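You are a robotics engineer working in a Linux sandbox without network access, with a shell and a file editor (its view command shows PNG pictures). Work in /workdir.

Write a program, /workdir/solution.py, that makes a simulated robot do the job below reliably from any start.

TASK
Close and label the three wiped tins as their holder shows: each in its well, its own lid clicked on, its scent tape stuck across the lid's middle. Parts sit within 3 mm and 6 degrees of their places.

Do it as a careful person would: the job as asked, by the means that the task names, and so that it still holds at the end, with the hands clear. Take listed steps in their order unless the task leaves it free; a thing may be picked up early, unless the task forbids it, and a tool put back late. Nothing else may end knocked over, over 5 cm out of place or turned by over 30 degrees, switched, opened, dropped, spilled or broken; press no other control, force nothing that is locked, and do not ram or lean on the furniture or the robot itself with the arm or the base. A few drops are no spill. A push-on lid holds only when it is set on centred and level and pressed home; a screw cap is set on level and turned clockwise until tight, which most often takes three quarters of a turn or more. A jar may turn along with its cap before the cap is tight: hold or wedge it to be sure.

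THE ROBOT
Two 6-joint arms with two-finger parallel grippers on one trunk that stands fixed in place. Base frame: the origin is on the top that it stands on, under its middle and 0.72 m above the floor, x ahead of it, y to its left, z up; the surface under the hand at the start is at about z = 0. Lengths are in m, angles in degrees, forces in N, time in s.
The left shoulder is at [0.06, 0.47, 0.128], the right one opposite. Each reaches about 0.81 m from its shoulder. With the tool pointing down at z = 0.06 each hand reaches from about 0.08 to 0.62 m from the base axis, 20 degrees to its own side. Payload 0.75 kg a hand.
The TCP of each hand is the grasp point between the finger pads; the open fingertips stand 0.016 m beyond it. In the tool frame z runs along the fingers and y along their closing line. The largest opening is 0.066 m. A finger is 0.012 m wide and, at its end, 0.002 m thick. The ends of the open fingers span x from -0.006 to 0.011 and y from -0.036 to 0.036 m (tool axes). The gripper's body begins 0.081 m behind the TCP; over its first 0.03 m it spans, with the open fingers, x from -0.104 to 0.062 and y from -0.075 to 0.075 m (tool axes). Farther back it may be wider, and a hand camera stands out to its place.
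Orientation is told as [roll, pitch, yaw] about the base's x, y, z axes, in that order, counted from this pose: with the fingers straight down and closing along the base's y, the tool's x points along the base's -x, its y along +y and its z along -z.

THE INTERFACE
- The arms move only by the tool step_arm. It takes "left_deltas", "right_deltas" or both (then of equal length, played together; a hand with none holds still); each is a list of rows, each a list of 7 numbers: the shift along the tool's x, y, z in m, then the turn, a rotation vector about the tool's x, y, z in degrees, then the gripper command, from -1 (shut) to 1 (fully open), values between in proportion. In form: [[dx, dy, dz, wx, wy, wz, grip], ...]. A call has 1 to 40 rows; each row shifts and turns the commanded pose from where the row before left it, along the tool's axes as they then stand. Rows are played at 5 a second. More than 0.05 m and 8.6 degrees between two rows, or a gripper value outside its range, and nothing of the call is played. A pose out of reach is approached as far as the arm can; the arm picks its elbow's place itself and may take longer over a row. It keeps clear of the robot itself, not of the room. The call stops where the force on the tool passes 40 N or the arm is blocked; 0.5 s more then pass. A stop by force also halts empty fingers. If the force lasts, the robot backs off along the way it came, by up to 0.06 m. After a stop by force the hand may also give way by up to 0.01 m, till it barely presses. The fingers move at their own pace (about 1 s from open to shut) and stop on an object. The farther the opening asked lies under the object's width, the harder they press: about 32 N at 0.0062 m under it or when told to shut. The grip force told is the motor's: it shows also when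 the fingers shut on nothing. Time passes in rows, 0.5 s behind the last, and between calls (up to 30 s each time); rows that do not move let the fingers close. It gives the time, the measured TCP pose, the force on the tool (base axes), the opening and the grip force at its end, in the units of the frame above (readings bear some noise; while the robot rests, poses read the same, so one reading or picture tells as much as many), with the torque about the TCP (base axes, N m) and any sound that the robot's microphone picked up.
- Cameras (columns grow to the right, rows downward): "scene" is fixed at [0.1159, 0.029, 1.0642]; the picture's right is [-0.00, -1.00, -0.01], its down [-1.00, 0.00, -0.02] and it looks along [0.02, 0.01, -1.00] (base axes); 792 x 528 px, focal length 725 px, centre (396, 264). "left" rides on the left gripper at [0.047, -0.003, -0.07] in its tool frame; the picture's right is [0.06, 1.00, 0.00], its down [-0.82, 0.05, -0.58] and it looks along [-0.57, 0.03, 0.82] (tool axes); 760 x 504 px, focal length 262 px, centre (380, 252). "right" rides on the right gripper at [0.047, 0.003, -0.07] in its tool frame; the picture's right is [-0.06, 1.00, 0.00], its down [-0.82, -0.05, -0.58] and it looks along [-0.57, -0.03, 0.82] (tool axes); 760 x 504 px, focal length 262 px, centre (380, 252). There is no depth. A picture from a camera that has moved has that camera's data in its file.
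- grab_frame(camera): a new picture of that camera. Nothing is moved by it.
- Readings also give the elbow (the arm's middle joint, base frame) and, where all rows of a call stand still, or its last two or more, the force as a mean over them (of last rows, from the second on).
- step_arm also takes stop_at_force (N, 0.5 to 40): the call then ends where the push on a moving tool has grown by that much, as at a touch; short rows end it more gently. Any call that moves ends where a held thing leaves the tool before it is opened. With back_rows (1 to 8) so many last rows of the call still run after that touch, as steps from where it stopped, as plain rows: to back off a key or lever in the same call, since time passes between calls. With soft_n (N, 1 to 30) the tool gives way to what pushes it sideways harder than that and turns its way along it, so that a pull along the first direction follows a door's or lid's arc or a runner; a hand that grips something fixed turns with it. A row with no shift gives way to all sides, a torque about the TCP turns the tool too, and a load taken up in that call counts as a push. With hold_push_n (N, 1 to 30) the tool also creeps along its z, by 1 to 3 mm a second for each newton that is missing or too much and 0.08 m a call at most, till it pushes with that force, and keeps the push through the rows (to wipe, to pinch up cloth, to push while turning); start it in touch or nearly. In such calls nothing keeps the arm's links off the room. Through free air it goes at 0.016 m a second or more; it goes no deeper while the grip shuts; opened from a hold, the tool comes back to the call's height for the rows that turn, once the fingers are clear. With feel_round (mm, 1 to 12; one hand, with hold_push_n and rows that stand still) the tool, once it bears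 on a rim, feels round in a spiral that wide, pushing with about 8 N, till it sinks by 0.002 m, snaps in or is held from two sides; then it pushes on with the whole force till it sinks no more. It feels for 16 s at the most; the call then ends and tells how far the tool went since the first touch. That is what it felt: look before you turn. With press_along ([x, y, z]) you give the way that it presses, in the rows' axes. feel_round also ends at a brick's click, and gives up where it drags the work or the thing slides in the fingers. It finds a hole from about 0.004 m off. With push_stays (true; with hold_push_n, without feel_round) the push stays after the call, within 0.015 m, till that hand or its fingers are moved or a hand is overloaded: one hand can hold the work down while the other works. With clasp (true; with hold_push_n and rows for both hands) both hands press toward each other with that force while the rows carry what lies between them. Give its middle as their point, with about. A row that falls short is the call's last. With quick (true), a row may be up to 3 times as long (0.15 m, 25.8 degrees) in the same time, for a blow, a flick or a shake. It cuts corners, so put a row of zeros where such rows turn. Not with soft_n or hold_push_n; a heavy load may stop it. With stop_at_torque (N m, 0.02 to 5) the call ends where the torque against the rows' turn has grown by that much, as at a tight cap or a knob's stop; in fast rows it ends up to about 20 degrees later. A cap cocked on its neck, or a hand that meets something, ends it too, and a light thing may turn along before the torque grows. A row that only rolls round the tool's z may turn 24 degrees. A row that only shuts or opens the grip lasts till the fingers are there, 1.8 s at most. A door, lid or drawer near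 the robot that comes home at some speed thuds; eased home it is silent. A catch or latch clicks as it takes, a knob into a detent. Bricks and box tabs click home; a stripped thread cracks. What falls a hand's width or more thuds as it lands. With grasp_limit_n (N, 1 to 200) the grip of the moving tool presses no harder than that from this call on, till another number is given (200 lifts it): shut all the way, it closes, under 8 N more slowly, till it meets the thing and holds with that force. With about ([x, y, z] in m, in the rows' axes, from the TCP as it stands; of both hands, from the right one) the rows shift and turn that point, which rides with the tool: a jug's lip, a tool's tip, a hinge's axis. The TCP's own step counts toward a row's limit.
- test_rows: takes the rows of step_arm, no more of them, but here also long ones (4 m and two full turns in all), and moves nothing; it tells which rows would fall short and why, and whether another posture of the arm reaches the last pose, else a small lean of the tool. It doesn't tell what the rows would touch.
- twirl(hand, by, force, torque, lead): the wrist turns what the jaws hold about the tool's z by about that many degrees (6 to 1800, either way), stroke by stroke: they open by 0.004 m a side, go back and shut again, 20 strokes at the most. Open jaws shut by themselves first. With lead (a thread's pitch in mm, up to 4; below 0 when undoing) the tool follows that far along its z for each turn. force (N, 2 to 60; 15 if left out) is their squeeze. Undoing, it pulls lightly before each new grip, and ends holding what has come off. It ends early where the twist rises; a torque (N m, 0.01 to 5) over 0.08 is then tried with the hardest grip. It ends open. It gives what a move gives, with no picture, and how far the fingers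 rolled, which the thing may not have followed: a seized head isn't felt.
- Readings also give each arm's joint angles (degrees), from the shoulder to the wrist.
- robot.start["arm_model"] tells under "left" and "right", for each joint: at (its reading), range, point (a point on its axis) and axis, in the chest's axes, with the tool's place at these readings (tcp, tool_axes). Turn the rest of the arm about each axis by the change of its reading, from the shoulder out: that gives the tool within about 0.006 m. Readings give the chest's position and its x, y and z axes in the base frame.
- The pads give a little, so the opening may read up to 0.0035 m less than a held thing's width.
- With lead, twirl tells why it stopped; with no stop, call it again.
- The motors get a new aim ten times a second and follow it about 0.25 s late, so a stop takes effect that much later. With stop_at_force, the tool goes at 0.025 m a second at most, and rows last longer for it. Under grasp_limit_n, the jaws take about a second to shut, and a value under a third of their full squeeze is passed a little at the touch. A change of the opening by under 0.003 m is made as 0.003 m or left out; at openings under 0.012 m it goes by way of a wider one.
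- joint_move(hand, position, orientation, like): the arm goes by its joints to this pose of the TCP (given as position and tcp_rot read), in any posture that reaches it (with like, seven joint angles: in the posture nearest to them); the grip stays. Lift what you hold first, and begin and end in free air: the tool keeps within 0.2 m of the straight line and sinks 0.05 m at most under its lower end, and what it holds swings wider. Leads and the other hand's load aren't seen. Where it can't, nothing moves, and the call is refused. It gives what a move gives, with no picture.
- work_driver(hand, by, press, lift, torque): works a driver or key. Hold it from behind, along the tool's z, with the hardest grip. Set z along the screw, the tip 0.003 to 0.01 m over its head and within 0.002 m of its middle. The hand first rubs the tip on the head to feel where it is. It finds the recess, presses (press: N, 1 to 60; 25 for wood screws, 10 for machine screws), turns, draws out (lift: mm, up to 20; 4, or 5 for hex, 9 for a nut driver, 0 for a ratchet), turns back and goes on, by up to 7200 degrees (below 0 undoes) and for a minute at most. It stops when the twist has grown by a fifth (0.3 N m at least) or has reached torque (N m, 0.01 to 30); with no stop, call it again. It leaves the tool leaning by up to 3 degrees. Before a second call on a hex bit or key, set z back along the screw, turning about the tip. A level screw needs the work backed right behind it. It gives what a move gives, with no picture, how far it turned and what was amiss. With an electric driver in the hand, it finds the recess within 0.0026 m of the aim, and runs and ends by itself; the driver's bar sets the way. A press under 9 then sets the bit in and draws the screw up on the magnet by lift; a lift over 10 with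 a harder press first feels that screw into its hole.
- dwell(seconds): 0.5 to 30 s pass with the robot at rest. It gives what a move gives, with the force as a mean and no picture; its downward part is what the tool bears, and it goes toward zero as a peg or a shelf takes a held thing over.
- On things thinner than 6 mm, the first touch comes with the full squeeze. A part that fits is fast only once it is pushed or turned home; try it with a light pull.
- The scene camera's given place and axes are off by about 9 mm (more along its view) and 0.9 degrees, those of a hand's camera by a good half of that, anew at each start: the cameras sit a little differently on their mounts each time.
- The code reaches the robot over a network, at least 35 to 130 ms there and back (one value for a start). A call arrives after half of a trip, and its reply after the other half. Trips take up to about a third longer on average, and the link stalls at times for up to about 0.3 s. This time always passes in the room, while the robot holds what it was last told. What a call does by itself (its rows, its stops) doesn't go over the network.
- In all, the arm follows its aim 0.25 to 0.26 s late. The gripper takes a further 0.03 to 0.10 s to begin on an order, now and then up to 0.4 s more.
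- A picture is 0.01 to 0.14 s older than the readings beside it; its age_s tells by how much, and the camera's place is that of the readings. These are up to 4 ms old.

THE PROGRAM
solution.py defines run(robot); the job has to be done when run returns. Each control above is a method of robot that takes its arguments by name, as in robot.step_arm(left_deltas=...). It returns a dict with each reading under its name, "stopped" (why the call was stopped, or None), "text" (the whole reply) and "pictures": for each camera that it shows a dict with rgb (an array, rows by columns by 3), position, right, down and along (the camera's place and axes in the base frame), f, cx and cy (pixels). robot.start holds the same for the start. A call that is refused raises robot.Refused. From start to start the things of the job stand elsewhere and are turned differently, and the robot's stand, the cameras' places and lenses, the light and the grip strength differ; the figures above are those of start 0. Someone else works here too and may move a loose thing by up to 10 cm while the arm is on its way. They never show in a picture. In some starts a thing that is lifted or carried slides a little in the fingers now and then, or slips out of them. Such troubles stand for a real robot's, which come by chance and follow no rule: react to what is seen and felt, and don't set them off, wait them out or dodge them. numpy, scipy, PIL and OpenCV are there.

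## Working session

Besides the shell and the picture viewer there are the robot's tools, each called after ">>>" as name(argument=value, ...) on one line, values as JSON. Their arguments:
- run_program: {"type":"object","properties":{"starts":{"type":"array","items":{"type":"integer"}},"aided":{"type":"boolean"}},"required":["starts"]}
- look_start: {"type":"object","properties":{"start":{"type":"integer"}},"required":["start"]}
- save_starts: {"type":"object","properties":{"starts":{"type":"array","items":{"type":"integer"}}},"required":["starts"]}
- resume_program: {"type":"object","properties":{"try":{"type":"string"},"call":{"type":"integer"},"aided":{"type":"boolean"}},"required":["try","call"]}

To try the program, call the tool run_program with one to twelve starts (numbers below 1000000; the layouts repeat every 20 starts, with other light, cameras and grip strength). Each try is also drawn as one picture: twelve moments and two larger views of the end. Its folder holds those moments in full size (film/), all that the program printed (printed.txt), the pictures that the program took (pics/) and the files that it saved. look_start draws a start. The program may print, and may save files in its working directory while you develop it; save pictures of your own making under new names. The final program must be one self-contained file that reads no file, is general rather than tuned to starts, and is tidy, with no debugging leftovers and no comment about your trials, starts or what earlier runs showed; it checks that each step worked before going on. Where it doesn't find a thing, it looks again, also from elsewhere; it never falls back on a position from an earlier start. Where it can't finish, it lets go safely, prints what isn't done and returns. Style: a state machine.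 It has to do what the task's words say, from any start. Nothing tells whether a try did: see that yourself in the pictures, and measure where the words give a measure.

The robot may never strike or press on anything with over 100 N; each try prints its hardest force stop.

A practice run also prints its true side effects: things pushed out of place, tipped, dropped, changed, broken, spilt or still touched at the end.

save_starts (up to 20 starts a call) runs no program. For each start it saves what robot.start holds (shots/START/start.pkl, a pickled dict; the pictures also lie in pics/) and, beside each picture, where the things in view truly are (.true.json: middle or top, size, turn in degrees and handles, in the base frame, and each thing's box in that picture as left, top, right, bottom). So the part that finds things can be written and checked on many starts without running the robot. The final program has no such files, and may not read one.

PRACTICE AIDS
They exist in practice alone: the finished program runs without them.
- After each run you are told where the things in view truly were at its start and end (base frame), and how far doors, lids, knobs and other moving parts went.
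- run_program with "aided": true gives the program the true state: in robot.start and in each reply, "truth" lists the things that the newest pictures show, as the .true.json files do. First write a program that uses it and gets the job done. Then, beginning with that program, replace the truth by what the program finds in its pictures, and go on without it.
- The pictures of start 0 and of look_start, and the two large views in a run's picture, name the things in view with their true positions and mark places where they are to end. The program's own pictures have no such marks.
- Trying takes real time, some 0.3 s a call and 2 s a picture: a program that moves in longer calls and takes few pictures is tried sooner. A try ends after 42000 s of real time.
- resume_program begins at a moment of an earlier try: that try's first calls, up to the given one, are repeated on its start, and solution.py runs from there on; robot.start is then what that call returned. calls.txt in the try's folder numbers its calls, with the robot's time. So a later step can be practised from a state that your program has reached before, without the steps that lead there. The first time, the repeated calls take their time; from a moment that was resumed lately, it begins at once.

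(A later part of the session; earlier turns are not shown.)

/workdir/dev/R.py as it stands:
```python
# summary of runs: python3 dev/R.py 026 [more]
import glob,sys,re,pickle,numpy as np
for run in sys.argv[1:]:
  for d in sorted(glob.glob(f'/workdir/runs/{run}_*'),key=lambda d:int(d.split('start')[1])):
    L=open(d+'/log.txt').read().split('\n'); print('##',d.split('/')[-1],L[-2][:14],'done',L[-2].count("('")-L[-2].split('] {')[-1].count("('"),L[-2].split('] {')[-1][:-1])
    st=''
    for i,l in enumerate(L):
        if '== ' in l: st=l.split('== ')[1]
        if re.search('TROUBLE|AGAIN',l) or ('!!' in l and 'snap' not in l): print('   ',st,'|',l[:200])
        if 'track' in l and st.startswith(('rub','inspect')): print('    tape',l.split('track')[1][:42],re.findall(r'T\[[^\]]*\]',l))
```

>>> run_program(starts=[18,19,3,10,0,2,4,5,6,7], aided=true)

```text
start 18: the program ran to its end; ended at 617 s after 498 calls; force stops 0; side effects: none; picture: runs/033_start18/film.png
truly, at the start (base frame, m): tin holder middle [0.265, 0.175, 0.011], turned -92.0 degrees; wiped tin middle [0.338, 0.45, 0.023], turned -90.0 degrees; scent tape middle [0.223, -0.115, 0.07], turned -3.0 degrees; wiped tin middle [0.338, 0.374, 0.023], turned -90.0 degrees; scent tape middle [0.232, -0.02, 0.07], turned -10.0 degrees; wiped tin middle [0.338, 0.526, 0.023], turned -90.0 degrees; scent tape middle [0.228, -0.067, 0.07], turned -5.0 degrees; push lid middle [0.258, 0.374, 0.01], turned -90.0 degrees; push lid middle [0.258, 0.526, 0.01], turned -90.0 degrees; push lid middle [0.258, 0.45, 0.01], turned -90.0 degrees; tape block middle [0.255, -0.07, 0.035], turned -96.0 degrees; paper tissue middle [0.415, -0.037, 0.0], its own corners [[0.343, -0.024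, 0.0], [0.397, -0.108, 0.0], [0.487, -0.051, 0.0], [0.433, 0.033, 0.0]], 100% lying open; crumpled tissue middle [0.355, 0.274, 0.009], its own corners [[0.328, 0.31, 0.006], [0.334, 0.247, 0.0], [0.382, 0.244, 0.0], [0.376, 0.299, 0.001]], 61% lying open; lighter middle [0.444, 0.318, 0.006], turned -60.0 degrees; tin lid middle [0.521, 0.379, 0.031], turned -88.0 degrees; tin lid middle [0.455, 0.396, 0.006], turned -90.0 degrees
truly, at the end (base frame, m): tin holder middle [0.266, 0.174, 0.011], turned -91.0 degrees; wiped tin middle [0.281, 0.252, 0.029], turned -85.0 degrees; scent tape middle [0.282, 0.252, 0.05], turned 75.0 degrees; wiped tin middle [0.279, 0.172, 0.029], turned -115.0 degrees; scent tape middle [0.279, 0.172, 0.05], turned 54.0 degrees; wiped tin middle [0.278, 0.093, 0.029], turned -131.0 degrees; scent tape middle [0.279, 0.092, 0.05], turned 44.0 degrees; push lid middle [0.281, 0.252, 0.044], turned -101.0 degrees; push lid middle [0.279, 0.172, 0.044], turned -152.0 degrees; push lid middle [0.278, 0.093, 0.044], turned -130.0 degrees; enamel tray middle [0.298, 0.45, 0.005], turned -90.0 degrees; fresh tissue middle [0.329, -0.35, 0.001], its own corners [[0.28, -0.295, 0.001], [0.27, -0.394, 0.0], [0.373, -0.405, 0.0], [0.382, -0.306, 0.0]], 100% lying open; crumpled tissue middle [0.355, 0.274, 0.009], its own corners [[0.328, 0.31, 0.006], [0.334, 0.247, 0.0], [0.382, 0.244, 0.0], [0.376, 0.299, 0.001]], 61% lying open; probe thermometer middle [0.501, 0.48, 0.009], turned 22.0 degrees; tin lid middle [0.455, 0.396, 0.006], turned -90.0 degrees; tin lid middle [0.495, -0.35, 0.049], turned -50.0 degrees
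truly, parts that move: scale power button slides from 0 (shut) to 1 (open) mm: -0 at the start, -0 to -0 on the way, -0 at the end; scale tare button slides from 0 (shut) to 1 (open) mm: -0 at the start, -0 to -0 on the way, -0 at the end; scale light button slides from 0 (shut) to 1 (open) mm: -0 at the start, -0 to -0 on the way, -0 at the end; lighter button slides from 0 (shut) to 4 (open) mm: -0 at the start, -0 to -0 on the way, -0 at the end; thermometer power button slides from 0 (shut) to 1 (open) mm: -0 at the start, -0 to -0 on the way, -0 at the end; thermometer hold button slides from 0 (shut) to 1 (open) mm: -0 at the start, -0 to -0 on the way, -0 at the end
press: the lid doesn't sit on its tin

start 19: the program ran to its end; ended at 612 s after 480 calls; force stops 0; side effects: none; picture: runs/033_start19/film.png
truly, at the start (base frame, m): tin holder middle [0.262, 0.056, 0.011], turned -87.0 degrees; wiped tin middle [0.341, 0.344, 0.023], turned -86.0 degrees; scent tape middle [0.277, -0.26, 0.07], turned 9.0 degrees; wiped tin middle [0.346, 0.268, 0.023], turned -86.0 degrees; scent tape middle [0.267, -0.164, 0.07], turned 2.0 degrees; wiped tin middle [0.335, 0.42, 0.023], turned -86.0 degrees; scent tape middle [0.272, -0.212, 0.07], turned 7.0 degrees; push lid middle [0.267, 0.262, 0.01], turned -86.0 degrees; push lid middle [0.256, 0.414, 0.01], turned -86.0 degrees; push lid middle [0.261, 0.338, 0.01], turned -86.0 degrees; tape block middle [0.299, -0.209, 0.035], turned -84.0 degrees; crumpled tissue middle [0.355, 0.174, 0.009], its own corners [[0.328, 0.21, 0.006], [0.334, 0.147, 0.0], [0.382, 0.144, 0.0], [0.376, 0.199, 0.001]], 61% lying open; scale power button middle [0.457, 0.017, 0.024], slid to -0.0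 (shut 0.0, open 0.001); scale tare button middle [0.46, 0.0, 0.024], slid to -0.0 (shut 0.0, open 0.001); scale light button middle [0.462, -0.017, 0.024], slid to -0.0 (shut 0.0, open 0.001); paper tissue middle [0.415, -0.137, 0.0], its own corners [[0.343, -0.124, 0.0], [0.397, -0.208, 0.0], [0.486, -0.151, 0.0], [0.433, -0.067, 0.0]], 100% lying open
truly, at the end (base frame, m): tin holder middle [0.263, 0.055, 0.011], turned -87.0 degrees; wiped tin middle [0.271, 0.135, 0.029], turned -99.0 degrees; scent tape middle [0.271, 0.135, 0.05], turned 45.0 degrees; wiped tin middle [0.275, 0.055, 0.029], turned -134.0 degrees; scent tape middle [0.276, 0.055, 0.05], turned 45.0 degrees; wiped tin middle [0.279, -0.024, 0.029], turned -138.0 degrees; scent tape middle [0.279, -0.026, 0.05], turned 28.0 degrees; push lid middle [0.271, 0.135, 0.044], turned -99.0 degrees; push lid middle [0.275, 0.055, 0.044], turned -118.0 degrees; push lid middle [0.279, -0.024, 0.044], turned -138.0 degrees; fresh tissue middle [0.329, -0.45, 0.001], its own corners [[0.28, -0.395, 0.001], [0.27, -0.494, 0.0], [0.373, -0.505, 0.0], [0.382, -0.406, 0.0]], 100% lying open; enamel tray middle [0.301, 0.341, 0.005], turned -86.0 degrees; spoon middle [0.34, -0.335, 0.009], turned 6.0 degrees; tape block middle [0.301, -0.208, 0.035], turned -84.0 degrees; tin lid middle [0.495, -0.45, 0.049], turned -50.0 degrees; probe thermometer middle [0.501, 0.38, 0.009], turned 22.0 degrees
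truly, parts that move: scale power button slides from 0 (shut) to 1 (open) mm: -0 at the start, -0 to -0 on the way, -0 at the end; scale tare button slides from 0 (shut) to 1 (open) mm: -0 at the start, -0 to -0 on the way, -0 at the end; scale light button slides from 0 (shut) to 1 (open) mm: -0 at the start, -0 to -0 on the way, -0 at the end; lighter button slides from 0 (shut) to 4 (open) mm: -0 at the start, -0 to -0 on the way, -0 at the end; thermometer power button slides from 0 (shut) to 1 (open) mm: -0 at the start, -0 to -0 on the way, -0 at the end; thermometer hold button slides from 0 (shut) to 1 (open) mm: -0 at the start, -0 to -0 on the way, -0 at the end

start 3: the program ran to its end; ended at 661 s after 510 calls; force stops 0; side effects: none; picture: runs/033_start3/film.png
truly, at the start (base frame, m): tin holder middle [0.204, 0.037, 0.011], turned -92.0 degrees; wiped tin middle [0.288, 0.35, 0.023], turned -90.0 degrees; scent tape middle [0.205, -0.256, 0.07], turned 6.0 degrees; wiped tin middle [0.288, 0.274, 0.023], turned -90.0 degrees; scent tape middle [0.199, -0.16, 0.07], turned -1.0 degrees; wiped tin middle [0.288, 0.426, 0.023], turned -90.0 degrees; scent tape middle [0.202, -0.208, 0.07], turned 4.0 degrees; push lid middle [0.208, 0.274, 0.01], turned -90.0 degrees; push lid middle [0.208, 0.426, 0.01], turned -90.0 degrees; push lid middle [0.208, 0.35, 0.01], turned -90.0 degrees; tape block middle [0.23, -0.207, 0.035], turned -87.0 degrees; paper tissue middle [0.365, -0.137, 0.0], its own corners [[0.293, -0.124, 0.0], [0.347, -0.208, 0.0], [0.436, -0.151, 0.0], [0.383, -0.067, 0.0]], 100% lying open; crumpled tissue middle [0.305, 0.174, 0.009], its own corners [[0.278, 0.21, 0.006], [0.284, 0.147, 0.0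], [0.332, 0.144, 0.0], [0.326, 0.199, 0.001]], 61% lying open; wooden stick middle [0.484, 0.103, 0.046], turned -108.0 degrees; wooden stick middle [0.486, 0.178, 0.046], turned -148.0 degrees; lighter button middle [0.417, 0.19, 0.006], slid to -0.0 (shut 0.0, open 0.004)
truly, at the end (base frame, m): tin holder middle [0.204, 0.036, 0.011], turned -92.0 degrees; wiped tin middle [0.221, 0.115, 0.029], turned -116.0 degrees; scent tape middle [0.221, 0.116, 0.05], turned 76.0 degrees; wiped tin middle [0.217, 0.035, 0.029], turned -146.0 degrees; scent tape middle [0.217, 0.035, 0.05], turned 59.0 degrees; wiped tin middle [0.213, -0.045, 0.029], turned -146.0 degrees; scent tape middle [0.215, -0.045, 0.05], turned 43.0 degrees; push lid middle [0.221, 0.115, 0.044], turned -108.0 degrees; push lid middle [0.217, 0.035, 0.044], turned -130.0 degrees; push lid middle [0.213, -0.045, 0.044], turned -145.0 degrees; fresh tissue middle [0.279, -0.45, 0.001], its own corners [[0.23, -0.395, 0.001], [0.22, -0.494, 0.0], [0.323, -0.505, 0.0], [0.332, -0.406, 0.0]], 100% lying open; enamel tray middle [0.249, 0.35, 0.005], turned -90.0 degrees; spoon middle [0.29, -0.335, 0.009], turned 6.0 degrees; tin lid middle [0.445, -0.45, 0.049], turned -50.0 degrees; probe thermometer middle [0.451, 0.38, 0.009], turned 22.0 degrees; tape block middle [0.233, -0.206, 0.035], turned -87.0 degrees
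truly, parts that move: lighter button slides from 0 (shut) to 4 (open) mm: -0 at the start, -0 to -0 on the way, -0 at the end; scale power button slides from 0 (shut) to 1 (open) mm: -0 at the start, -0 to -0 on the way, -0 at the end; scale tare button slides from 0 (shut) to 1 (open) mm: -0 at the start, -0 to -0 on the way, -0 at the end; scale light button slides from 0 (shut) to 1 (open) mm: -0 at the start, -0 to -0 on the way, -0 at the end; thermometer power button slides from 0 (shut) to 1 (open) mm: -0 at the start, -0 to -0 on the way, -0 at the end; thermometer hold button slides from 0 (shut) to 1 (open) mm: -0 at the start, -0 to -0 on the way, -0 at the end

start 10: the program ran to its end; ended at 778 s after 551 calls; force stops 0; side effects: none; picture: runs/033_start10/film.png
truly, at the start (base frame, m): tin holder middle [0.256, 0.076, 0.011], turned 176.0 degrees; wiped tin middle [0.335, 0.409, 0.023], turned -97.0 degrees; scent tape middle [0.24, -0.177, 0.07], turned -10.0 degrees; wiped tin middle [0.326, 0.334, 0.023], turned -97.0 degrees; scent tape middle [0.261, -0.083, 0.07], turned -17.0 degrees; wiped tin middle [0.344, 0.485, 0.023], turned -97.0 degrees; scent tape middle [0.25, -0.13, 0.07], turned -12.0 degrees; push lid middle [0.246, 0.343, 0.01], turned -97.0 degrees; push lid middle [0.265, 0.494, 0.01], turned -97.0 degrees; push lid middle [0.256, 0.419, 0.01], turned -97.0 degrees; tape block middle [0.277, -0.136, 0.035], turned -103.0 degrees; paper tissue middle [0.415, -0.087, 0.0], its own corners [[0.343, -0.074, 0.0], [0.397, -0.158, 0.0], [0.487, -0.101, 0.0], [0.433, -0.017, 0.0]], 100% lying open; crumpled tissue middle [0.355, 0.224, 0.009], its own corners [[0.328, 0.26, 0.006], [0.334, 0.197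, 0.0], [0.382, 0.194, 0.0], [0.376, 0.249, 0.001]], 61% lying open; scale light button middle [0.462, 0.033, 0.024], slid to -0.0 (shut 0.0, open 0.001); rag middle [0.5, -0.025, 0.009], its own corners [[0.454, 0.008, 0.005], [0.473, -0.056, 0.001], [0.539, -0.059, 0.005], [0.538, 0.007, 0.006]], 56% lying open; lighter middle [0.444, 0.268, 0.006], turned -60.0 degrees
truly, at the end (base frame, m): tin holder middle [0.255, 0.075, 0.011], turned 176.0 degrees; wiped tin middle [0.334, 0.055, 0.029], turned -94.0 degrees; scent tape middle [0.333, 0.054, 0.05], turned 31.0 degrees; wiped tin middle [0.259, 0.039, 0.041], turned -146.0 degrees; scent tape middle [0.261, -0.083, 0.07], turned -17.0 degrees; wiped tin middle [0.175, 0.066, 0.029], turned -154.0 degrees; scent tape middle [0.175, 0.066, 0.05], turned 91.0 degrees; push lid middle [0.334, 0.055, 0.044], turned -105.0 degrees; push lid middle [0.267, 0.497, 0.01], turned -95.0 degrees; push lid middle [0.175, 0.066, 0.044], turned -115.0 degrees; tape block middle [0.278, -0.136, 0.035], turned -103.0 degrees; crumpled tissue middle [0.355, 0.224, 0.009], its own corners [[0.328, 0.26, 0.006], [0.334, 0.197, 0.0], [0.382, 0.194, 0.0], [0.376, 0.249, 0.001]], 61% lying open; scale power button middle [0.457, 0.067, 0.024], slid to -0.0 (shut 0.0, open 0.001); paper tissue middle [0.415, -0.087, 0.0], its own corners [[0.343, -0.074, 0.0], [0.397, -0.158, 0.0], [0.487, -0.101, 0.0], [0.433, -0.017, 0.0]], 100% lying open; scale tare button middle [0.46, 0.05, 0.024], slid to -0.0 (shut 0.0, open 0.001); scale light button middle [0.462, 0.033, 0.024], slid to -0.0 (shut 0.0, open 0.001)
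truly, parts that move: scale light button slides from 0 (shut) to 1 (open) mm: -0 at the start, -0 to -0 on the way, -0 at the end; lighter button slides from 0 (shut) to 4 (open) mm: -0 at the start, -0 to -0 on the way, -0 at the end; scale tare button slides from 0 (shut) to 1 (open) mm: -0 at the start, -0 to -0 on the way, -0 at the end; scale power button slides from 0 (shut) to 1 (open) mm: -0 at the start, -0 to -0 on the way, -0 at the end; thermometer power button slides from 0 (shut) to 1 (open) mm: -0 at the start, -0 to -0 on the way, -0 at the end; thermometer hold button slides from 0 (shut) to 1 (open) mm: -0 at the start, -0 to -0 on the way, -0 at the end
cap: the well doesn't look as it should
cap: the well doesn't look as it should
cap: the well doesn't look as it should
cap: the well doesn't look as it should
finish: the right hand can't reach [ 0.2 -0.4  0.2]
Not done: the tin for well 2 isn't closed.
Not done: the tin for well 2 isn't labelled.

start 0: the program ran to its end; ended at 583 s after 470 calls; force stops 0; side effects: none; picture: runs/033_start0/film.png
truly, at the start (base frame, m): tin holder middle [0.263, 0.105, 0.011], turned -88.0 degrees; wiped tin middle [0.339, 0.393, 0.023], turned -86.0 degrees; scent tape middle [0.253, -0.18, 0.07], turned 5.0 degrees; wiped tin middle [0.344, 0.317, 0.023], turned -86.0 degrees; scent tape middle [0.249, -0.084, 0.07], turned -2.0 degrees; wiped tin middle [0.334, 0.469, 0.023], turned -86.0 degrees; scent tape middle [0.251, -0.132, 0.07], turned 3.0 degrees; push lid middle [0.264, 0.312, 0.01], turned -86.0 degrees; push lid middle [0.254, 0.464, 0.01], turned -86.0 degrees; push lid middle [0.259, 0.388, 0.01], turned -86.0 degrees; tape block middle [0.278, -0.131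, 0.035], turned -88.0 degrees; paper tissue middle [0.415, -0.087, 0.0], its own corners [[0.343, -0.074, 0.0], [0.397, -0.158, 0.0], [0.487, -0.101, 0.0], [0.433, -0.017, 0.0]], 100% lying open; crumpled tissue middle [0.355, 0.224, 0.009], its own corners [[0.328, 0.26, 0.006], [0.334, 0.197, 0.0], [0.382, 0.194, 0.0], [0.376, 0.249, 0.001]], 61% lying open; scale light button middle [0.462, 0.033, 0.024], slid to -0.0 (shut 0.0, open 0.001); lighter middle [0.444, 0.268, 0.006], turned -60.0 degrees; scale tare button middle [0.46, 0.05, 0.024], slid to -0.0 (shut 0.0, open 0.001)
truly, at the end (base frame, m): tin holder middle [0.264, 0.104, 0.011], turned -88.0 degrees; wiped tin middle [0.275, 0.184, 0.029], turned -88.0 degrees; scent tape middle [0.275, 0.184, 0.05], turned 46.0 degrees; wiped tin middle [0.277, 0.103, 0.029], turned -133.0 degrees; scent tape middle [0.277, 0.103, 0.05], turned 41.0 degrees; wiped tin middle [0.28, 0.023, 0.029], turned -136.0 degrees; scent tape middle [0.279, 0.023, 0.05], turned 45.0 degrees; push lid middle [0.275, 0.184, 0.044], turned -91.0 degrees; push lid middle [0.277, 0.103, 0.044], turned -114.0 degrees; push lid middle [0.28, 0.023, 0.044], turned -132.0 degrees; enamel tray middle [0.299, 0.39, 0.005], turned -86.0 degrees; fresh tissue middle [0.329, -0.4, 0.001], its own corners [[0.28, -0.345, 0.001], [0.27, -0.444, 0.0], [0.373, -0.455, 0.0], [0.382, -0.356, 0.0]], 100% lying open; spoon middle [0.34, -0.285, 0.009], turned 6.0 degrees; tin lid middle [0.495, -0.4, 0.049], turned -50.0 degrees; probe thermometer middle [0.501, 0.43, 0.009], turned 22.0 degrees; crumpled tissue middle [0.355, 0.224, 0.009], its own corners [[0.328, 0.26, 0.006], [0.334, 0.197, 0.0], [0.382, 0.194, 0.0], [0.376, 0.249, 0.001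]], 61% lying open
truly, parts that move: scale light button slides from 0 (shut) to 1 (open) mm: -0 at the start, -0 to -0 on the way, -0 at the end; scale tare button slides from 0 (shut) to 1 (open) mm: -0 at the start, -0 to -0 on the way, -0 at the end; lighter button slides from 0 (shut) to 4 (open) mm: -0 at the start, -0 to -0 on the way, -0 at the end; scale power button slides from 0 (shut) to 1 (open) mm: -0 at the start, -0 to -0 on the way, -0 at the end; thermometer power button slides from 0 (shut) to 1 (open) mm: -0 at the start, -0 to -0 on the way, -0 at the end; thermometer hold button slides from 0 (shut) to 1 (open) mm: -0 at the start, -0 to -0 on the way, -0 at the end

start 2: the program ran to its end; ended at 695 s after 543 calls; force stops 0; side effects: none; picture: runs/033_start2/film.png
truly, at the start (base frame, m): tin holder middle [0.217, 0.053, 0.011], turned -90.0 degrees; wiped tin middle [0.287, 0.345, 0.023], turned -92.0 degrees; scent tape middle [0.2, -0.24, 0.07], turned 17.0 degrees; wiped tin middle [0.284, 0.269, 0.023], turned -92.0 degrees; scent tape middle [0.176, -0.148, 0.07], turned 10.0 degrees; wiped tin middle [0.289, 0.421, 0.023], turned -92.0 degrees; scent tape middle [0.188, -0.194, 0.07], turned 15.0 degrees; push lid middle [0.204, 0.272, 0.01], turned -92.0 degrees; push lid middle [0.209, 0.424, 0.01], turned -92.0 degrees; push lid middle [0.207, 0.348, 0.01], turned -92.0 degrees; crumpled tissue middle [0.305, 0.174, 0.009], its own corners [[0.278, 0.21, 0.006], [0.284, 0.147, 0.0], [0.332, 0.144, 0.0], [0.326, 0.199, 0.001]], 61% lying open; wooden stick middle [0.484, 0.103, 0.046], turned -108.0 degrees; tape block middle [0.214, -0.187, 0.035], turned -76.0 degrees; scale power button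 middle [0.407, 0.017, 0.024], slid to -0.0 (shut 0.0, open 0.001); wooden stick middle [0.486, 0.178, 0.046], turned -148.0 degrees; scale tare button middle [0.41, 0.0, 0.024], slid to -0.0 (shut 0.0, open 0.001)
truly, at the end (base frame, m): tin holder middle [0.218, 0.049, 0.011], turned -90.0 degrees; wiped tin middle [0.231, 0.13, 0.029], turned -115.0 degrees; scent tape middle [0.23, 0.13, 0.05], turned 89.0 degrees; wiped tin middle [0.232, 0.05, 0.029], turned -145.0 degrees; scent tape middle [0.231, 0.05, 0.05], turned 87.0 degrees; wiped tin middle [0.232, -0.032, 0.029], turned -146.0 degrees; scent tape middle [0.232, -0.032, 0.05], turned 46.0 degrees; push lid middle [0.231, 0.13, 0.044], turned -139.0 degrees; push lid middle [0.232, 0.05, 0.044], turned -132.0 degrees; push lid middle [0.232, -0.032, 0.044], turned -136.0 degrees; enamel tray middle [0.247, 0.347, 0.005], turned -92.0 degrees; fresh tissue middle [0.279, -0.45, 0.001], its own corners [[0.23, -0.395, 0.001], [0.22, -0.494, 0.0], [0.323, -0.505, 0.0], [0.332, -0.406, 0.0]], 100% lying open; spoon middle [0.29, -0.335, 0.009], turned 6.0 degrees; tin lid middle [0.445, -0.45, 0.049], turned -50.0 degrees; probe thermometer middle [0.451, 0.38, 0.009], turned 22.0 degrees; empty tin middle [0.445, -0.45, 0.027], turned -50.0 degrees
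truly, parts that move: scale power button slides from 0 (shut) to 1 (open) mm: -0 at the start, -0 to -0 on the way, -0 at the end; scale tare button slides from 0 (shut) to 1 (open) mm: -0 at the start, -0 to -0 on the way, -0 at the end; scale light button slides from 0 (shut) to 1 (open) mm: -0 at the start, -0 to -0 on the way, -0 at the end; lighter button slides from 0 (shut) to 4 (open) mm: -0 at the start, -0 to -0 on the way, -0 at the end; thermometer power button slides from 0 (shut) to 1 (open) mm: -0 at the start, -0 to -0 on the way, -0 at the end; thermometer hold button slides from 0 (shut) to 1 (open) mm: -0 at the start, -0 to -0 on the way, -0 at the end

start 4: the program ran to its end; ended at 583 s after 453 calls; force stops 0; side effects: none; picture: runs/033_start4/film.png
truly, at the start (base frame, m): tin holder middle [0.214, 0.055, 0.011], turned -88.0 degrees; wiped tin middle [0.281, 0.34, 0.023], turned -93.0 degrees; scent tape middle [0.2, -0.232, 0.07], turned 8.0 degrees; wiped tin middle [0.276, 0.264, 0.023], turned -93.0 degrees; scent tape middle [0.192, -0.136, 0.07], turned 1.0 degrees; wiped tin middle [0.285, 0.416, 0.023], turned -93.0 degrees; scent tape middle [0.196, -0.184, 0.07], turned 6.0 degrees; push lid middle [0.196, 0.269, 0.01], turned -93.0 degrees; push lid middle [0.205, 0.421, 0.01], turned -93.0 degrees; push lid middle [0.201, 0.345, 0.01], turned -93.0 degrees; tape block middle [0.224, -0.182, 0.035], turned -85.0 degrees; crumpled tissue middle [0.305, 0.174, 0.009], its own corners [[0.278, 0.21, 0.006], [0.284, 0.147, 0.0], [0.332, 0.144, 0.0], [0.326, 0.199, 0.001]], 61% lying open; paper tissue middle [0.365, -0.137, 0.0], its own corners [[0.293, -0.124, 0.0], [0.347, -0.208, 0.0],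 [0.436, -0.151, 0.0], [0.383, -0.067, 0.0]], 100% lying open; lighter middle [0.394, 0.218, 0.006], turned -60.0 degrees; lighter button middle [0.417, 0.19, 0.006], slid to -0.0 (shut 0.0, open 0.004); wooden stick middle [0.484, 0.103, 0.046], turned -108.0 degrees
truly, at the end (base frame, m): tin holder middle [0.214, 0.054, 0.011], turned -88.0 degrees; wiped tin middle [0.224, 0.135, 0.029], turned -96.0 degrees; scent tape middle [0.224, 0.134, 0.05], turned 91.0 degrees; wiped tin middle [0.227, 0.054, 0.029], turned -147.0 degrees; scent tape middle [0.227, 0.055, 0.05], turned 91.0 degrees; wiped tin middle [0.23, -0.026, 0.029], turned -149.0 degrees; scent tape middle [0.23, -0.027, 0.05], turned 40.0 degrees; push lid middle [0.224, 0.135, 0.044], turned -109.0 degrees; push lid middle [0.227, 0.054, 0.044], turned -132.0 degrees; push lid middle [0.23, -0.026, 0.044], turned -149.0 degrees; fresh tissue middle [0.279, -0.45, 0.001], its own corners [[0.23, -0.395, 0.001], [0.22, -0.494, 0.0], [0.323, -0.505, 0.0], [0.332, -0.406, 0.0]], 100% lying open; enamel tray middle [0.241, 0.342, 0.005], turned -93.0 degrees; spoon middle [0.29, -0.335, 0.009], turned 6.0 degrees; tin lid middle [0.445, -0.45, 0.049], turned -50.0 degrees; probe thermometer middle [0.451, 0.38, 0.009], turned 22.0 degrees; empty tin middle [0.445, -0.45, 0.027], turned -50.0 degrees
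truly, parts that move: lighter button slides from 0 (shut) to 4 (open) mm: -0 at the start, -0 to -0 on the way, -0 at the end; thermometer power button slides from 0 (shut) to 1 (open) mm: -0 at the start, -0 to -0 on the way, -0 at the end; scale power button slides from 0 (shut) to 1 (open) mm: -0 at the start, -0 to -0 on the way, -0 at the end; scale tare button slides from 0 (shut) to 1 (open) mm: -0 at the start, -0 to -0 on the way, -0 at the end; scale light button slides from 0 (shut) to 1 (open) mm: -0 at the start, -0 to -0 on the way, -0 at the end; thermometer hold button slides from 0 (shut) to 1 (open) mm: -0 at the start, -0 to -0 on the way, -0 at the end

start 5: the program ran to its end; ended at 680 s after 532 calls; force stops 1, the hardest at 40 N; side effects: none; picture: runs/033_start5/film.png
truly, at the start (base frame, m): tin holder middle [0.259, 0.157, 0.011], turned -85.0 degrees; wiped tin middle [0.329, 0.463, 0.023], turned -89.0 degrees; scent tape middle [0.247, -0.128, 0.07], turned 17.0 degrees; wiped tin middle [0.331, 0.387, 0.023], turned -89.0 degrees; scent tape middle [0.224, -0.034, 0.07], turned 10.0 degrees; wiped tin middle [0.327, 0.539, 0.023], turned -89.0 degrees; scent tape middle [0.235, -0.081, 0.07], turned 15.0 degrees; push lid middle [0.251, 0.385, 0.01], turned -89.0 degrees; push lid middle [0.247, 0.537, 0.01], turned -89.0 degrees; push lid middle [0.249, 0.461, 0.01], turned -89.0 degrees; tape block middle [0.262, -0.074, 0.035], turned -76.0 degrees; paper tissue middle [0.415, -0.037, 0.0], its own corners [[0.343, -0.023, 0.0], [0.397, -0.108, 0.0], [0.487, -0.051, 0.0], [0.433, 0.034, 0.0]], 100% lying open; scale light button middle [0.462, 0.083, 0.024], slid to -0.0 (shut 0.0, open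 0.001); scale tare button middle [0.46, 0.1, 0.024], slid to -0.0 (shut 0.0, open 0.001); scale power button middle [0.457, 0.117, 0.024], slid to -0.0 (shut 0.0, open 0.001); rag middle [0.5, 0.025, 0.009], its own corners [[0.454, 0.058, 0.005], [0.473, -0.006, 0.001], [0.539, -0.009, 0.005], [0.538, 0.057, 0.006]], 56% lying open
truly, at the end (base frame, m): tin holder middle [0.259, 0.156, 0.011], turned -86.0 degrees; wiped tin middle [0.267, 0.236, 0.029], turned -89.0 degrees; scent tape middle [0.27, 0.161, 0.05], turned 69.0 degrees; wiped tin middle [0.273, 0.157, 0.029], turned -126.0 degrees; scent tape middle [0.272, 0.157, 0.051], turned 60.0 degrees; wiped tin middle [0.279, 0.077, 0.029], turned -134.0 degrees; scent tape middle [0.279, 0.077, 0.05], turned 40.0 degrees; push lid middle [0.267, 0.236, 0.044], turned -92.0 degrees; push lid middle [0.273, 0.157, 0.044], turned -112.0 degrees; push lid middle [0.279, 0.077, 0.044], turned -134.0 degrees; enamel tray middle [0.289, 0.462, 0.005], turned -89.0 degrees; fresh tissue middle [0.329, -0.35, 0.001], its own corners [[0.281, -0.295, 0.001], [0.27, -0.394, 0.0], [0.373, -0.405, 0.0], [0.382, -0.305, 0.0]], 100% lying open; crumpled tissue middle [0.355, 0.274, 0.009], its own corners [[0.328, 0.31, 0.006], [0.334, 0.247, 0.0], [0.382, 0.244, 0.0], [0.376, 0.299, 0.001]], 61% lying open; probe thermometer middle [0.501, 0.48, 0.009], turned 22.0 degrees; tin lid middle [0.454, 0.396, 0.006], turned -90.0 degrees; lighter middle [0.444, 0.318, 0.006], turned -60.0 degrees
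truly, parts that move: scale light button slides from 0 (shut) to 1 (open) mm: -0 at the start, -0 to -0 on the way, -0 at the end; scale tare button slides from 0 (shut) to 1 (open) mm: -0 at the start, -0 to -0 on the way, -0 at the end; scale power button slides from 0 (shut) to 1 (open) mm: -0 at the start, -0 to -0 on the way, -0 at the end; lighter button slides from 0 (shut) to 4 (open) mm: -0 at the start, -0 to -0 on the way, -0 at the end; thermometer power button slides from 0 (shut) to 1 (open) mm: -0 at the start, -0 to -0 on the way, -0 at the end; thermometer hold button slides from 0 (shut) to 1 (open) mm: -0 at the start, -0 to -0 on the way, -0 at the end
lay: something keeps the right hand from [0.3 0.2 0.1]
lay: the left hand was stopped: stopped in row 7 (left hand): the force on the tool passed its limit at 40 N (the readings are from after the stop); the commanded pose is now the measured one
peel: the tapes aren't to be found
peel: the tapes aren't to be found
peel: the tapes aren't to be found
peel: the tape isn't where it was
Not done: the tin for well 1 isn't labelled.

start 6: the program ran to its end; ended at 618 s after 463 calls; force stops 1, the hardest at 55 N; side effects: scent tape amber is still touched; picture: runs/033_start6/film.png
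truly, at the start (base frame, m): tin holder middle [0.256, 0.119, 0.011], turned -91.0 degrees; wiped tin middle [0.334, 0.402, 0.023], turned -85.0 degrees; scent tape middle [0.209, -0.175, 0.07], turned -21.0 degrees; wiped tin middle [0.341, 0.326, 0.023], turned -85.0 degrees; scent tape middle [0.248, -0.087, 0.07], turned -28.0 degrees; wiped tin middle [0.327, 0.478, 0.023], turned -85.0 degrees; scent tape middle [0.228, -0.131, 0.07], turned -23.0 degrees; push lid middle [0.261, 0.319, 0.01], turned -85.0 degrees; push lid middle [0.247, 0.47, 0.01], turned -85.0 degrees; push lid middle [0.254, 0.395, 0.01], turned -85.0 degrees; tape block middle [0.253, -0.142, 0.035], turned -114.0 degrees; paper tissue middle [0.415, -0.087, 0.0], its own corners [[0.343, -0.074, 0.0], [0.397, -0.158, 0.0], [0.487, -0.101, 0.0], [0.433, -0.017, 0.0]], 100% lying open; crumpled tissue middle [0.355, 0.224, 0.009], its own corners [[0.328, 0.26, 0.006], [0.334, 0.197, 0.0], [0.382, 0.194, 0.0], [0.376, 0.249, 0.001]], 61% lying open; scale light button middle [0.462, 0.033, 0.024], slid to -0.0 (shut 0.0, open 0.001); scale tare button middle [0.46, 0.05, 0.024], slid to -0.0 (shut 0.0, open 0.001); rag middle [0.5, -0.025, 0.009], its own corners [[0.454, 0.008, 0.005], [0.473, -0.056, 0.001], [0.539, -0.059, 0.005], [0.538, 0.007, 0.006]], 56% lying open
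truly, at the end (base frame, m): tin holder middle [0.259, 0.115, 0.011], turned -92.0 degrees; wiped tin middle [0.275, 0.193, 0.029], turned -94.0 degrees; scent tape middle [0.274, 0.193, 0.05], turned 73.0 degrees; wiped tin middle [0.271, 0.114, 0.029], turned -128.0 degrees; scent tape middle [0.272, 0.114, 0.05], turned 87.0 degrees; wiped tin middle [0.27, 0.034, 0.029], turned -139.0 degrees; scent tape middle [0.237, -0.42, 0.181], turned 154.0 degrees; push lid middle [0.275, 0.193, 0.044], turned -108.0 degrees; push lid middle [0.271, 0.114, 0.044], turned -113.0 degrees; push lid middle [0.27, 0.034, 0.044], turned -134.0 degrees; fresh tissue middle [0.329, -0.4, 0.001], its own corners [[0.28, -0.345, 0.001], [0.27, -0.444, 0.0], [0.373, -0.455, 0.0], [0.382, -0.356, 0.0]], 100% lying open; enamel tray middle [0.294, 0.398, 0.005], turned -85.0 degrees; spoon middle [0.34, -0.285, 0.009], turned 6.0 degrees; tin lid middle [0.495, -0.4, 0.049], turned -50.0 degrees; probe thermometer middle [0.501, 0.43, 0.009], turned 22.0 degrees; empty tin middle [0.495, -0.4, 0.027], turned -50.0 degrees
truly, parts that move: scale light button slides from 0 (shut) to 1 (open) mm: -0 at the start, -0 to -0 on the way, -0 at the end; scale tare button slides from 0 (shut) to 1 (open) mm: -0 at the start, -0 to -0 on the way, -0 at the end; scale power button slides from 0 (shut) to 1 (open) mm: -0 at the start, -0 to -0 on the way, -0 at the end; lighter button slides from 0 (shut) to 4 (open) mm: -0 at the start, -0 to -0 on the way, -0 at the end; thermometer power button slides from 0 (shut) to 1 (open) mm: -0 at the start, -0 to -0 on the way, -0 at the end; thermometer hold button slides from 0 (shut) to 1 (open) mm: -0 at the start, -0 to -0 on the way, -0 at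 the end
lay: the left hand was stopped: stopped in row 15 (left hand): the force on the tool passed its limit at 55 N (the readings are from after the stop) (hand on the other arm); the commanded pose is now the measured one
inspect: the tape doesn't lie across the lid's middle
Not done: the tin for well 3 isn't labelled.

start 7: the program ran to its end; ended at 607 s after 459 calls; force stops 0; side effects: none; picture: runs/033_start7/film.png
truly, at the start (base frame, m): tin holder middle [0.21, 0.055, 0.011], turned -90.0 degrees; wiped tin middle [0.293, 0.337, 0.023], turned -91.0 degrees; scent tape middle [0.201, -0.215, 0.07], turned -1.0 degrees; wiped tin middle [0.292, 0.261, 0.023], turned -91.0 degrees; scent tape middle [0.207, -0.119, 0.07], turned -8.0 degrees; wiped tin middle [0.294, 0.413, 0.023], turned -91.0 degrees; scent tape middle [0.204, -0.167, 0.07], turned -3.0 degrees; push lid middle [0.212, 0.262, 0.01], turned -91.0 degrees; push lid middle [0.214, 0.414, 0.01], turned -91.0 degrees; push lid middle [0.213, 0.338, 0.01], turned -91.0 degrees; crumpled tissue middle [0.305, 0.174, 0.009], its own corners [[0.278, 0.21, 0.006], [0.284, 0.147, 0.0], [0.332, 0.144, 0.0], [0.326, 0.199, 0.001]], 61% lying open; wooden stick middle [0.484, 0.103, 0.046], turned -108.0 degrees; scale power button middle [0.407, 0.017, 0.024], slid to -0.0 (shut 0.0, open 0.001); scale tare button middle [0.41, 0.0, 0.024], slid to -0.0 (shut 0.0, open 0.001); wooden stick middle [0.486, 0.178, 0.046], turned -148.0 degrees; lighter button middle [0.417, 0.19, 0.006], slid to -0.0 (shut 0.0, open 0.004)
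truly, at the end (base frame, m): tin holder middle [0.212, 0.052, 0.011], turned -90.0 degrees; wiped tin middle [0.226, 0.133, 0.029], turned -106.0 degrees; scent tape middle [0.225, 0.133, 0.05], turned 92.0 degrees; wiped tin middle [0.225, 0.051, 0.029], turned -137.0 degrees; scent tape middle [0.225, 0.05, 0.05], turned 46.0 degrees; wiped tin middle [0.224, -0.027, 0.029], turned -147.0 degrees; scent tape middle [0.225, -0.03, 0.05], turned 95.0 degrees; push lid middle [0.226, 0.133, 0.044], turned -106.0 degrees; push lid middle [0.225, 0.051, 0.044], turned -111.0 degrees; push lid middle [0.224, -0.027, 0.044], turned -145.0 degrees; fresh tissue middle [0.279, -0.45, 0.001], its own corners [[0.23, -0.395, 0.001], [0.22, -0.494, 0.0], [0.323, -0.505, 0.0], [0.332, -0.406, 0.0]], 100% lying open; enamel tray middle [0.253, 0.337, 0.005], turned -91.0 degrees; spoon middle [0.29, -0.335, 0.009], turned 6.0 degrees; tin lid middle [0.445, -0.45, 0.049], turned -50.0 degrees; probe thermometer middle [0.451, 0.38, 0.009], turned 22.0 degrees; empty tin middle [0.445, -0.45, 0.027], turned -50.0 degrees
truly, parts that move: scale power button slides from 0 (shut) to 1 (open) mm: -0 at the start, -0 to -0 on the way, -0 at the end; scale tare button slides from 0 (shut) to 1 (open) mm: -0 at the start, -0 to -0 on the way, -0 at the end; lighter button slides from 0 (shut) to 4 (open) mm: -0 at the start, -0 to -0 on the way, -0 at the end; thermometer power button slides from 0 (shut) to 1 (open) mm: -0 at the start, -0 to -0 on the way, -0 at the end; scale light button slides from 0 (shut) to 1 (open) mm: -0 at the start, -0 to -0 on the way, -0 at the end; thermometer hold button slides from 0 (shut) to 1 (open) mm: -0 at the start, -0 to -0 on the way,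 -0 at the end
```

```bash
cd /workdir && python3 dev/R.py 033 | cut -c1-230
```

```text
## 033_start0 [470 583s] end done 9 
    tape  [ 0.6 -0.   0.1 -0.1 -0.   0.5] q 0.95 (a ['T[275. 184.  50.]', 'T[275. 184.  44.]']
    tape  [-0.3  0.2  0.1 -0.  -0.  -4.1] q 0.99 (a ['T[277. 103.  50.]', 'T[277. 103.  44.]']
    tape  [-0.6  0.6  0.  -0.  -0.  -0.3] q 0.97 (a ['T[279.  23.  50.]', 'T[280.  23.  44.]']
## 033_start2 [543 695s] end done 9 
    tape  [ 0.7  0.8  0.1 -0.1 -0.  -0.5] q 0.95 (a ['T[230. 130.  50.]', 'T[231. 130.  44.]']
    tape  [ 0.2  0.8  0.1 -0.1 -0.  -2.5] q 0.99 (a ['T[231.  50.  50.]', 'T[232.  50.  44.]']
    tape  [-0.4 -0.1  0.1 -0.1 -0.   1.3] q 0.94 (a ['T[232. -32.  50.]', 'T[232. -32.  44.]']
## 033_start3 [510 660s] end done 9 
    tape  [ 1.1  0.6  0.2 -0.1  0.   1.3] q 0.92 (a ['T[221. 116.  50.]', 'T[221. 115.  44.]']
    tape  [ 0.   0.   0.2 -0.2 -0.  -0.4] q 0.87 (a ['T[217.  35.  50.]', 'T[217.  35.  44.]']
    tape  [ 0.9 -1.   0.1 -0.1 -0.1 -1.2] q 0.96 (a ['T[215. -45.  50.]', 'T[213. -45.  44.]']
## 033_start4 [453 583s] end done 9 
    tape  [-0.3 -0.5  0.1 -0.1  0.   1.4] q 0.89 (a ['T[224. 134.  50.]', 'T[224. 135.  44.]']
    tape  [ 0.4  0.2  0.2 -0.1 -0.   1.8] q 0.93 (a ['T[227.  55.  50.]', 'T[227.  54.  44.]']
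    tape  [-0.3 -0.2  0.1 -0.1 -0.  -4. ] q 0.96 (a ['T[230. -27.  50.]', 'T[230. -26.  44.]']
## 033_start5 [531 680s] end done 8 ('tape', 0): 5, ('tape', 2): 1
    lay ('tape', 0) | [296 360s] TROUBLE lay something keeps the right hand from [0.3 0.2 0.1]
    lay ('tape', 0) | [302 367s] !! step_arm stopped in row 7 (left hand): the force on the tool passed its limit at 40 N (the readings are from after the stop); the commanded pose is now the measured one []
    lay ('tape', 0) | [302 367s] TROUBLE lay the left hand was stopped: stopped in row 7 (left hand): the force on the tool passed its limit at 40 N (the readings are from after the stop); the commanded pose is now the mea
    peel ('tape', 0) | [336 418s] TROUBLE peel the tapes aren't to be found
    peel ('tape', 0) | [359 452s] TROUBLE peel the tapes aren't to be found
    peel ('tape', 0) | [382 483s] TROUBLE peel the tapes aren't to be found
    tape  [-0.1  0.3 -0.1  0.1  0.   0. ] q 0.61 (a ['T[272. 157.  51.]', 'T[273. 157.  44.]']
    peel ('tape', 2) | [456 578s] TROUBLE peel the tape isn't where it was
    tape  [-0.5  0.   0.  -0.  -0.  -4.1] q 0.96 (a ['T[279.  77.  50.]', 'T[279.  77.  44.]']
## 033_start6 [463 618s] end done 8 ('tape', 2): 6
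    tape  [ 0.4  0.5  0.1 -0.1 -0.  -2.1] q 0.96 (a ['T[274. 193.  50.]', 'T[275. 193.  44.]']
    tape  [-0.3 -1.2  0.2 -0.1 -0.  -2.9] q 0.95 (a ['T[272. 114.  50.]', 'T[271. 114.  44.]']
    lay ('tape', 2) | [411 533s] !! step_arm stopped in row 15 (left hand): the force on the tool passed its limit at 55 N (the readings are from after the stop) (hand on the other arm); the commanded pose is now the measu
    lay ('tape', 2) | [411 533s] TROUBLE lay the left hand was stopped: stopped in row 15 (left hand): the force on the tool passed its limit at 55 N (the readings are from after the stop) (hand on the other arm); the comm
    tape  None q 0.15 None T[221.  12.  92.] z[0.06 ['T[221.  12.  92.]', 'T[270.  34.  44.]']
    tape  None q 0.21 None T[221.  12.  92.] z[0.06 ['T[221.  12.  92.]', 'T[270.  34.  44.]']
    tape  None q 0.15 None T[221.  12.  92.] z[0.06 ['T[221.  12.  92.]', 'T[270.  34.  44.]']
    inspect ('tape', 2) | [459 606s] TROUBLE inspect the tape doesn't lie across the lid's middle
## 033_start7 [459 607s] end done 9 
    tape  [-0.1  0.6  0.1 -0.1  0.   1.7] q 0.90 (a ['T[225. 133.  50.]', 'T[226. 133.  44.]']
    tape  [-0.  -0.7  0.2 -0.2 -0.   0.4] q 0.70 (a ['T[225.  50.  50.]', 'T[225.  51.  44.]']
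    tape  [-2.  -0.7  0.2 -0.1 -0.1  4.7] q 0.86 (a ['T[225. -30.  50.]', 'T[224. -27.  44.]']
## 033_start10 [551 778s] end done 7 ('lid', 1): 5, ('tape', 2): 1
    cap ('lid', 1) | [206 266s] AGAIN the lid doesn't go over the tin's rim
    cap ('lid', 1) | [230 308s] TROUBLE cap the well doesn't look as it should
    cap ('lid', 1) | [279 387s] TROUBLE cap the well doesn't look as it should
    cap ('lid', 1) | [323 460s] TROUBLE cap the well doesn't look as it should
    cap ('lid', 1) | [374 542s] TROUBLE cap the well doesn't look as it should
    tape  [-1.   0.4  0.2 -0.2 -0.   0.1] q 0.77 (a ['T[333.  54.  50.]', 'T[334.  55.  44.]']
    tape  [-0.4  0.8 -0.   0.1  0.   0.9] q 0.92 (a ['T[175.  66.  50.]', 'T[175.  66.  44.]']
    finish ('tape', 2) | [551 778s] TROUBLE finish the right hand can't reach [ 0.2 -0.4  0.2]
## 033_start18 [498 617s] end done 9 ('lid', 1): 1
    press ('lid', 1) | [192 237s] TROUBLE press the lid doesn't sit on its tin
    tape  [ 0.3 -0.9  0.2 -0.1 -0.  -0.3] q 0.85 (a ['T[282. 253.  50.]', 'T[281. 252.  44.]']
    tape  [-0.  -0.1  0.2 -0.2 -0.  -6. ] q 0.67 (a ['T[279. 172.  50.]', 'T[279. 172.  44.]']
    tape  [-0.6 -1.   0.1 -0.1 -0.  -0.9] q 0.94 (a ['T[279.  92.  50.]', 'T[278.  93.  44.]']
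## 033_start19 [480 612s] end done 9 
    tape  [-0.5  0.1  0.2 -0.1 -0.  -0.5] q 0.90 (a ['T[271. 135.  50.]', 'T[271. 135.  44.]']
    tape  [ 0.3 -0.3  0.2 -0.1 -0.  -0.2] q 0.95 (a ['T[276.  55.  50.]', 'T[275.  55.  44.]']
    tape  [-0.8 -0.8  0.1 -0.1 -0.  -2.8] q 0.95 (a ['T[279. -26.  50.]', 'T[279. -24.  44.]']
```

```bash
cd /workdir && awk '/== fetch \(.lid., 1\)/{c++} c==1' runs/033_start10/log.txt | head -50 | cut -c1-220; echo; awk '/== peel \(.tape., 0\)/{c++} c==1' runs/033_start5/log.txt | head -60 | cut -c1-240
```

```text
[176 225s] == fetch ('lid', 1)
[180 231s]   angles (-45, 0)
[182 234s] view 38 fetch
[182 234s]   upd ('lid', 1) True surprise 0.5 [260.6 492.1  15.8] T[265. 494.  10.] z[0.004, 0.016] tilt0 yaw-97.0
[182 234s]   round ('lid', 1) True q 0.80 0.82 90 [260.5 491.9  15.3] tilt 2.1 T[265. 494.  10.] z[0.004, 0.016] tilt0 yaw-97.0
[186 238s] view 39 fetch
[186 238s]   upd ('lid', 1) True surprise 5.2 [260.9 492.3  16.5] T[265. 494.  10.] z[0.004, 0.016] tilt0 yaw-97.0
[186 238s]   round ('lid', 1) True q 0.56 0.62 90 [262.4 493.   18.3] tilt 7.4 T[265. 494.  10.] z[0.004, 0.016] tilt0 yaw-97.0
[189 242s]   grip left 0.052000000000000005 0.0582 32.8 [261.9 492.7   8. ]
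[191 244s] == cap ('lid', 1)
[193 248s] view 40 cap_sight_well
[193 248s]   held [ 1.1  0.1  1.6 -0.1 -0.   0. ] q 0.70 [264.9  21.3 101.2] T[273.  23.  93.] z[0.086, 0.1] tilt1 yaw-117.0
[193 248s]   upd ('tin', 1) True surprise 1.1 [246.   62.3  47.9] T[254.  64.  29.] z[0.01, 0.048] tilt0 yaw-147.0
[193 248s]   round ('tin', 1) True q 0.75 0.81 57 [245.4  62.5  46.4] tilt 9.7 T[254.  64.  29.] z[0.01, 0.048] tilt0 yaw-147.0
[206 266s] AGAIN the lid doesn't go over the tin's rim
[206 266s] == cap ('lid', 1)
[208 267s] view 41 cap_sight_well
[208 267s]   held [-0.3 -0.  -0.3 -0.2  0.7  0. ] q 0.54 [266.1  18.3 102.7] T[274.  21.  95.] z[0.083, 0.106] tilt8 yaw-117.0
[208 267s]   round ('tin', 1) False q 0.20 0.21 66 [250.3  55.4  48. ] tilt 1.4 T[268.  45.  41.] z[0.022, 0.06] tilt0 yaw-146.0
[214 278s] view 42 cap_sight_well
[214 278s]   held [-0.7 -0.   1.8 -0.1  4.2  0. ] q 0.74 [259.9  77.7 179.1] T[267.  79. 173.] z[0.162, 0.185] tilt8 yaw-52.0
[214 278s]   upd holder True surprise 0.7 [241.7  73.4  22. ] T[255.  76.  11.] z[0.0, 0.022] tilt0 yaw175.0
[214 278s]   holder True q 0.74 69
[216 282s] view 43 cap_sight_well
[216 282s]   held [ 0.7  0.  -0.3 -0.2  3.2  0. ] q 0.59 [258.7  20.  102.5] T[267.  22.  95.] z[0.084, 0.107] tilt8 yaw-118.0
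[216 282s]   round ('tin', 1) False q 0.23 0.23 66 [246.6  56.5  47.7] tilt 3.5 T[268.  45.  41.] z[0.022, 0.06] tilt0 yaw-146.0
[222 293s] view 44 cap_sight_well
[222 293s]   held [-0.5 -0.  -0.   0.3 -2.8 -0. ] q 0.68 [262.4  78.8 177.2] T[270.  80. 171.] z[0.16, 0.183] tilt8 yaw-52.0
[222 293s]   upd holder True surprise 0.7 [241.8  73.5  22. ] T[255.  76.  11.] z[0.0, 0.022] tilt0 yaw175.0
[222 293s]   holder True q 0.69 67
[224 297s] view 45 cap_sight_well
[224 297s]   held [ 0.4  0.1  0.3 -0.5  2.5  0.1] q 0.59 [258.6  19.8 101.7] T[266.  22.  95.] z[0.083, 0.107] tilt9 yaw-118.0
[224 297s]   round ('tin', 1) False q 0.24 0.25 65 [247.8  56.9  47.6] tilt 2.0 T[268.  45.  41.] z[0.022, 0.06] tilt0 yaw-146.0
[230 308s] view 46 cap_sight_well
[230 308s]   held [-0.4 -0.1 -0.2 -0.1 -2.3  0. ] q 0.71 [261.   78.4 176.1] T[268.  80. 170.] z[0.159, 0.182] tilt8 yaw-52.0
[230 308s]   upd holder True surprise 0.6 [241.8  73.3  22. ] T[255.  76.  11.] z[0.0, 0.022] tilt0 yaw175.0
[230 308s]   holder True q 0.76 62
[230 308s] TROUBLE cap the well doesn't look as it should
[230 308s] == put_back ('lid', 1)
[237 320s]   grip left 0.066 0.066 0.1 [261.2 492.4   7.9]
[237 320s] == withdraw ('lid', 1)
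[238 322s]   grip left 0.066 0.066 0.1 [261.2 492.4   7.9]

[266 316s] == peel ('tape', 0)
[273 327s] view 45 peel_find_tapes
[273 327s]   upd ('tape', 0) True surprise 1.1 [ 249.8 -126.5   70.3] T[ 247. -128.   70.] z[0.07, 0.071] tilt0 yaw17.0
[273 327s]   upd ('tape', 1) True surprise 1.0 [226.  -33.2  70.3] T[224. -34.  70.] z[0.07, 0.071] tilt0 yaw10.0
[273 327s]   upd ('tape', 2) True surprise 1.2 [237.9 -79.9  70.4] T[235. -81.  70.] z[0.07, 0.071] tilt0 yaw15.0
[275 334s] view 46 peel
[275 334s]   upd ('tape', 0) True surprise 1.8 [ 249.9 -126.4   70.4] T[ 247. -128.   70.] z[0.07, 0.071] tilt0 yaw17.0
[275 334s]   tape ('tape', 0) True q 0.72 [0.89, 0.28, 0.23]
[277 335s] view 47 peel
[277 335s]   upd ('tape', 0) True surprise 1.1 [ 250.  -126.5   70.4] T[ 247. -128.   70.] z[0.07, 0.071] tilt0 yaw17.0
[277 335s]   tape ('tape', 0) True q 0.83 [0.94, 0.27, 0.23]
[282 342s]   grip right 0 0.0 31.3 [ 236.6 -130.4   74.3]
[284 344s] view 48 peel
[284 344s] == lay ('tape', 0)
[286 347s] view 49 lay_sight_well
[286 347s]   upd ('lid', 0) True surprise 0.6 [270.3 237.3  49.9] T[267. 236.  44.] z[0.038, 0.05] tilt0 yaw-92.0
[286 347s]   round ('lid', 0) True q 0.82 0.86 90 [270.4 237.2  49.8] tilt 2.3 T[267. 236.  44.] z[0.038, 0.05] tilt0 yaw-92.0
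[286 347s]   plan (0.4, 60, 45) swing 0
[288 350s] view 50 lay
[288 350s]   upd ('lid', 0) True surprise 0.4 [270.3 237.3  49.9] T[267. 236.  44.] z[0.038, 0.05] tilt0 yaw-92.0
[288 350s]   round ('lid', 0) True q 0.82 0.85 90 [270.6 237.3  49.8] tilt 1.9 T[267. 236.  44.] z[0.038, 0.05] tilt0 yaw-92.0
[290 354s] view 51 lay
[290 354s]   track [ 0.3  1.9  0.4 -1.4  1.5 -2.1] q 0.92 (array([273. , 243.3,  75.7]), 52, 56) T[270. 241.  75.] z[0.056, 0.094] tilt51 yaw57.0 lid [270.3 237.3  49.9] T[267. 236.  44.] z[0.038, 0.05] tilt0 yaw-92.0
[296 360s] TROUBLE lay something keeps the right hand from [0.3 0.2 0.1]
[296 360s] == lift ('tape', 0)
[301 365s] == lay ('tape', 0)
[302 367s] !! step_arm stopped in row 7 (left hand): the force on the tool passed its limit at 40 N (the readings are from after the stop); the commanded pose is now the measured one []
[302 367s] TROUBLE lay the left hand was stopped: stopped in row 7 (left hand): the force on the tool passed its limit at 40 N (the readings are from after the stop); the commanded pose is now the measured one
[302 367s] == lift ('tape', 0)
[309 379s] == back_off ('tape', 0)
[310 381s]   grip right 0.024 0.0239 0.1 [ 235.5 -129.4   74.5]
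[311 383s] == withdraw ('tape', 0)
[312 384s]   grip left 0.066 0.0661 0.1 [241.  418.8 200.1]
```

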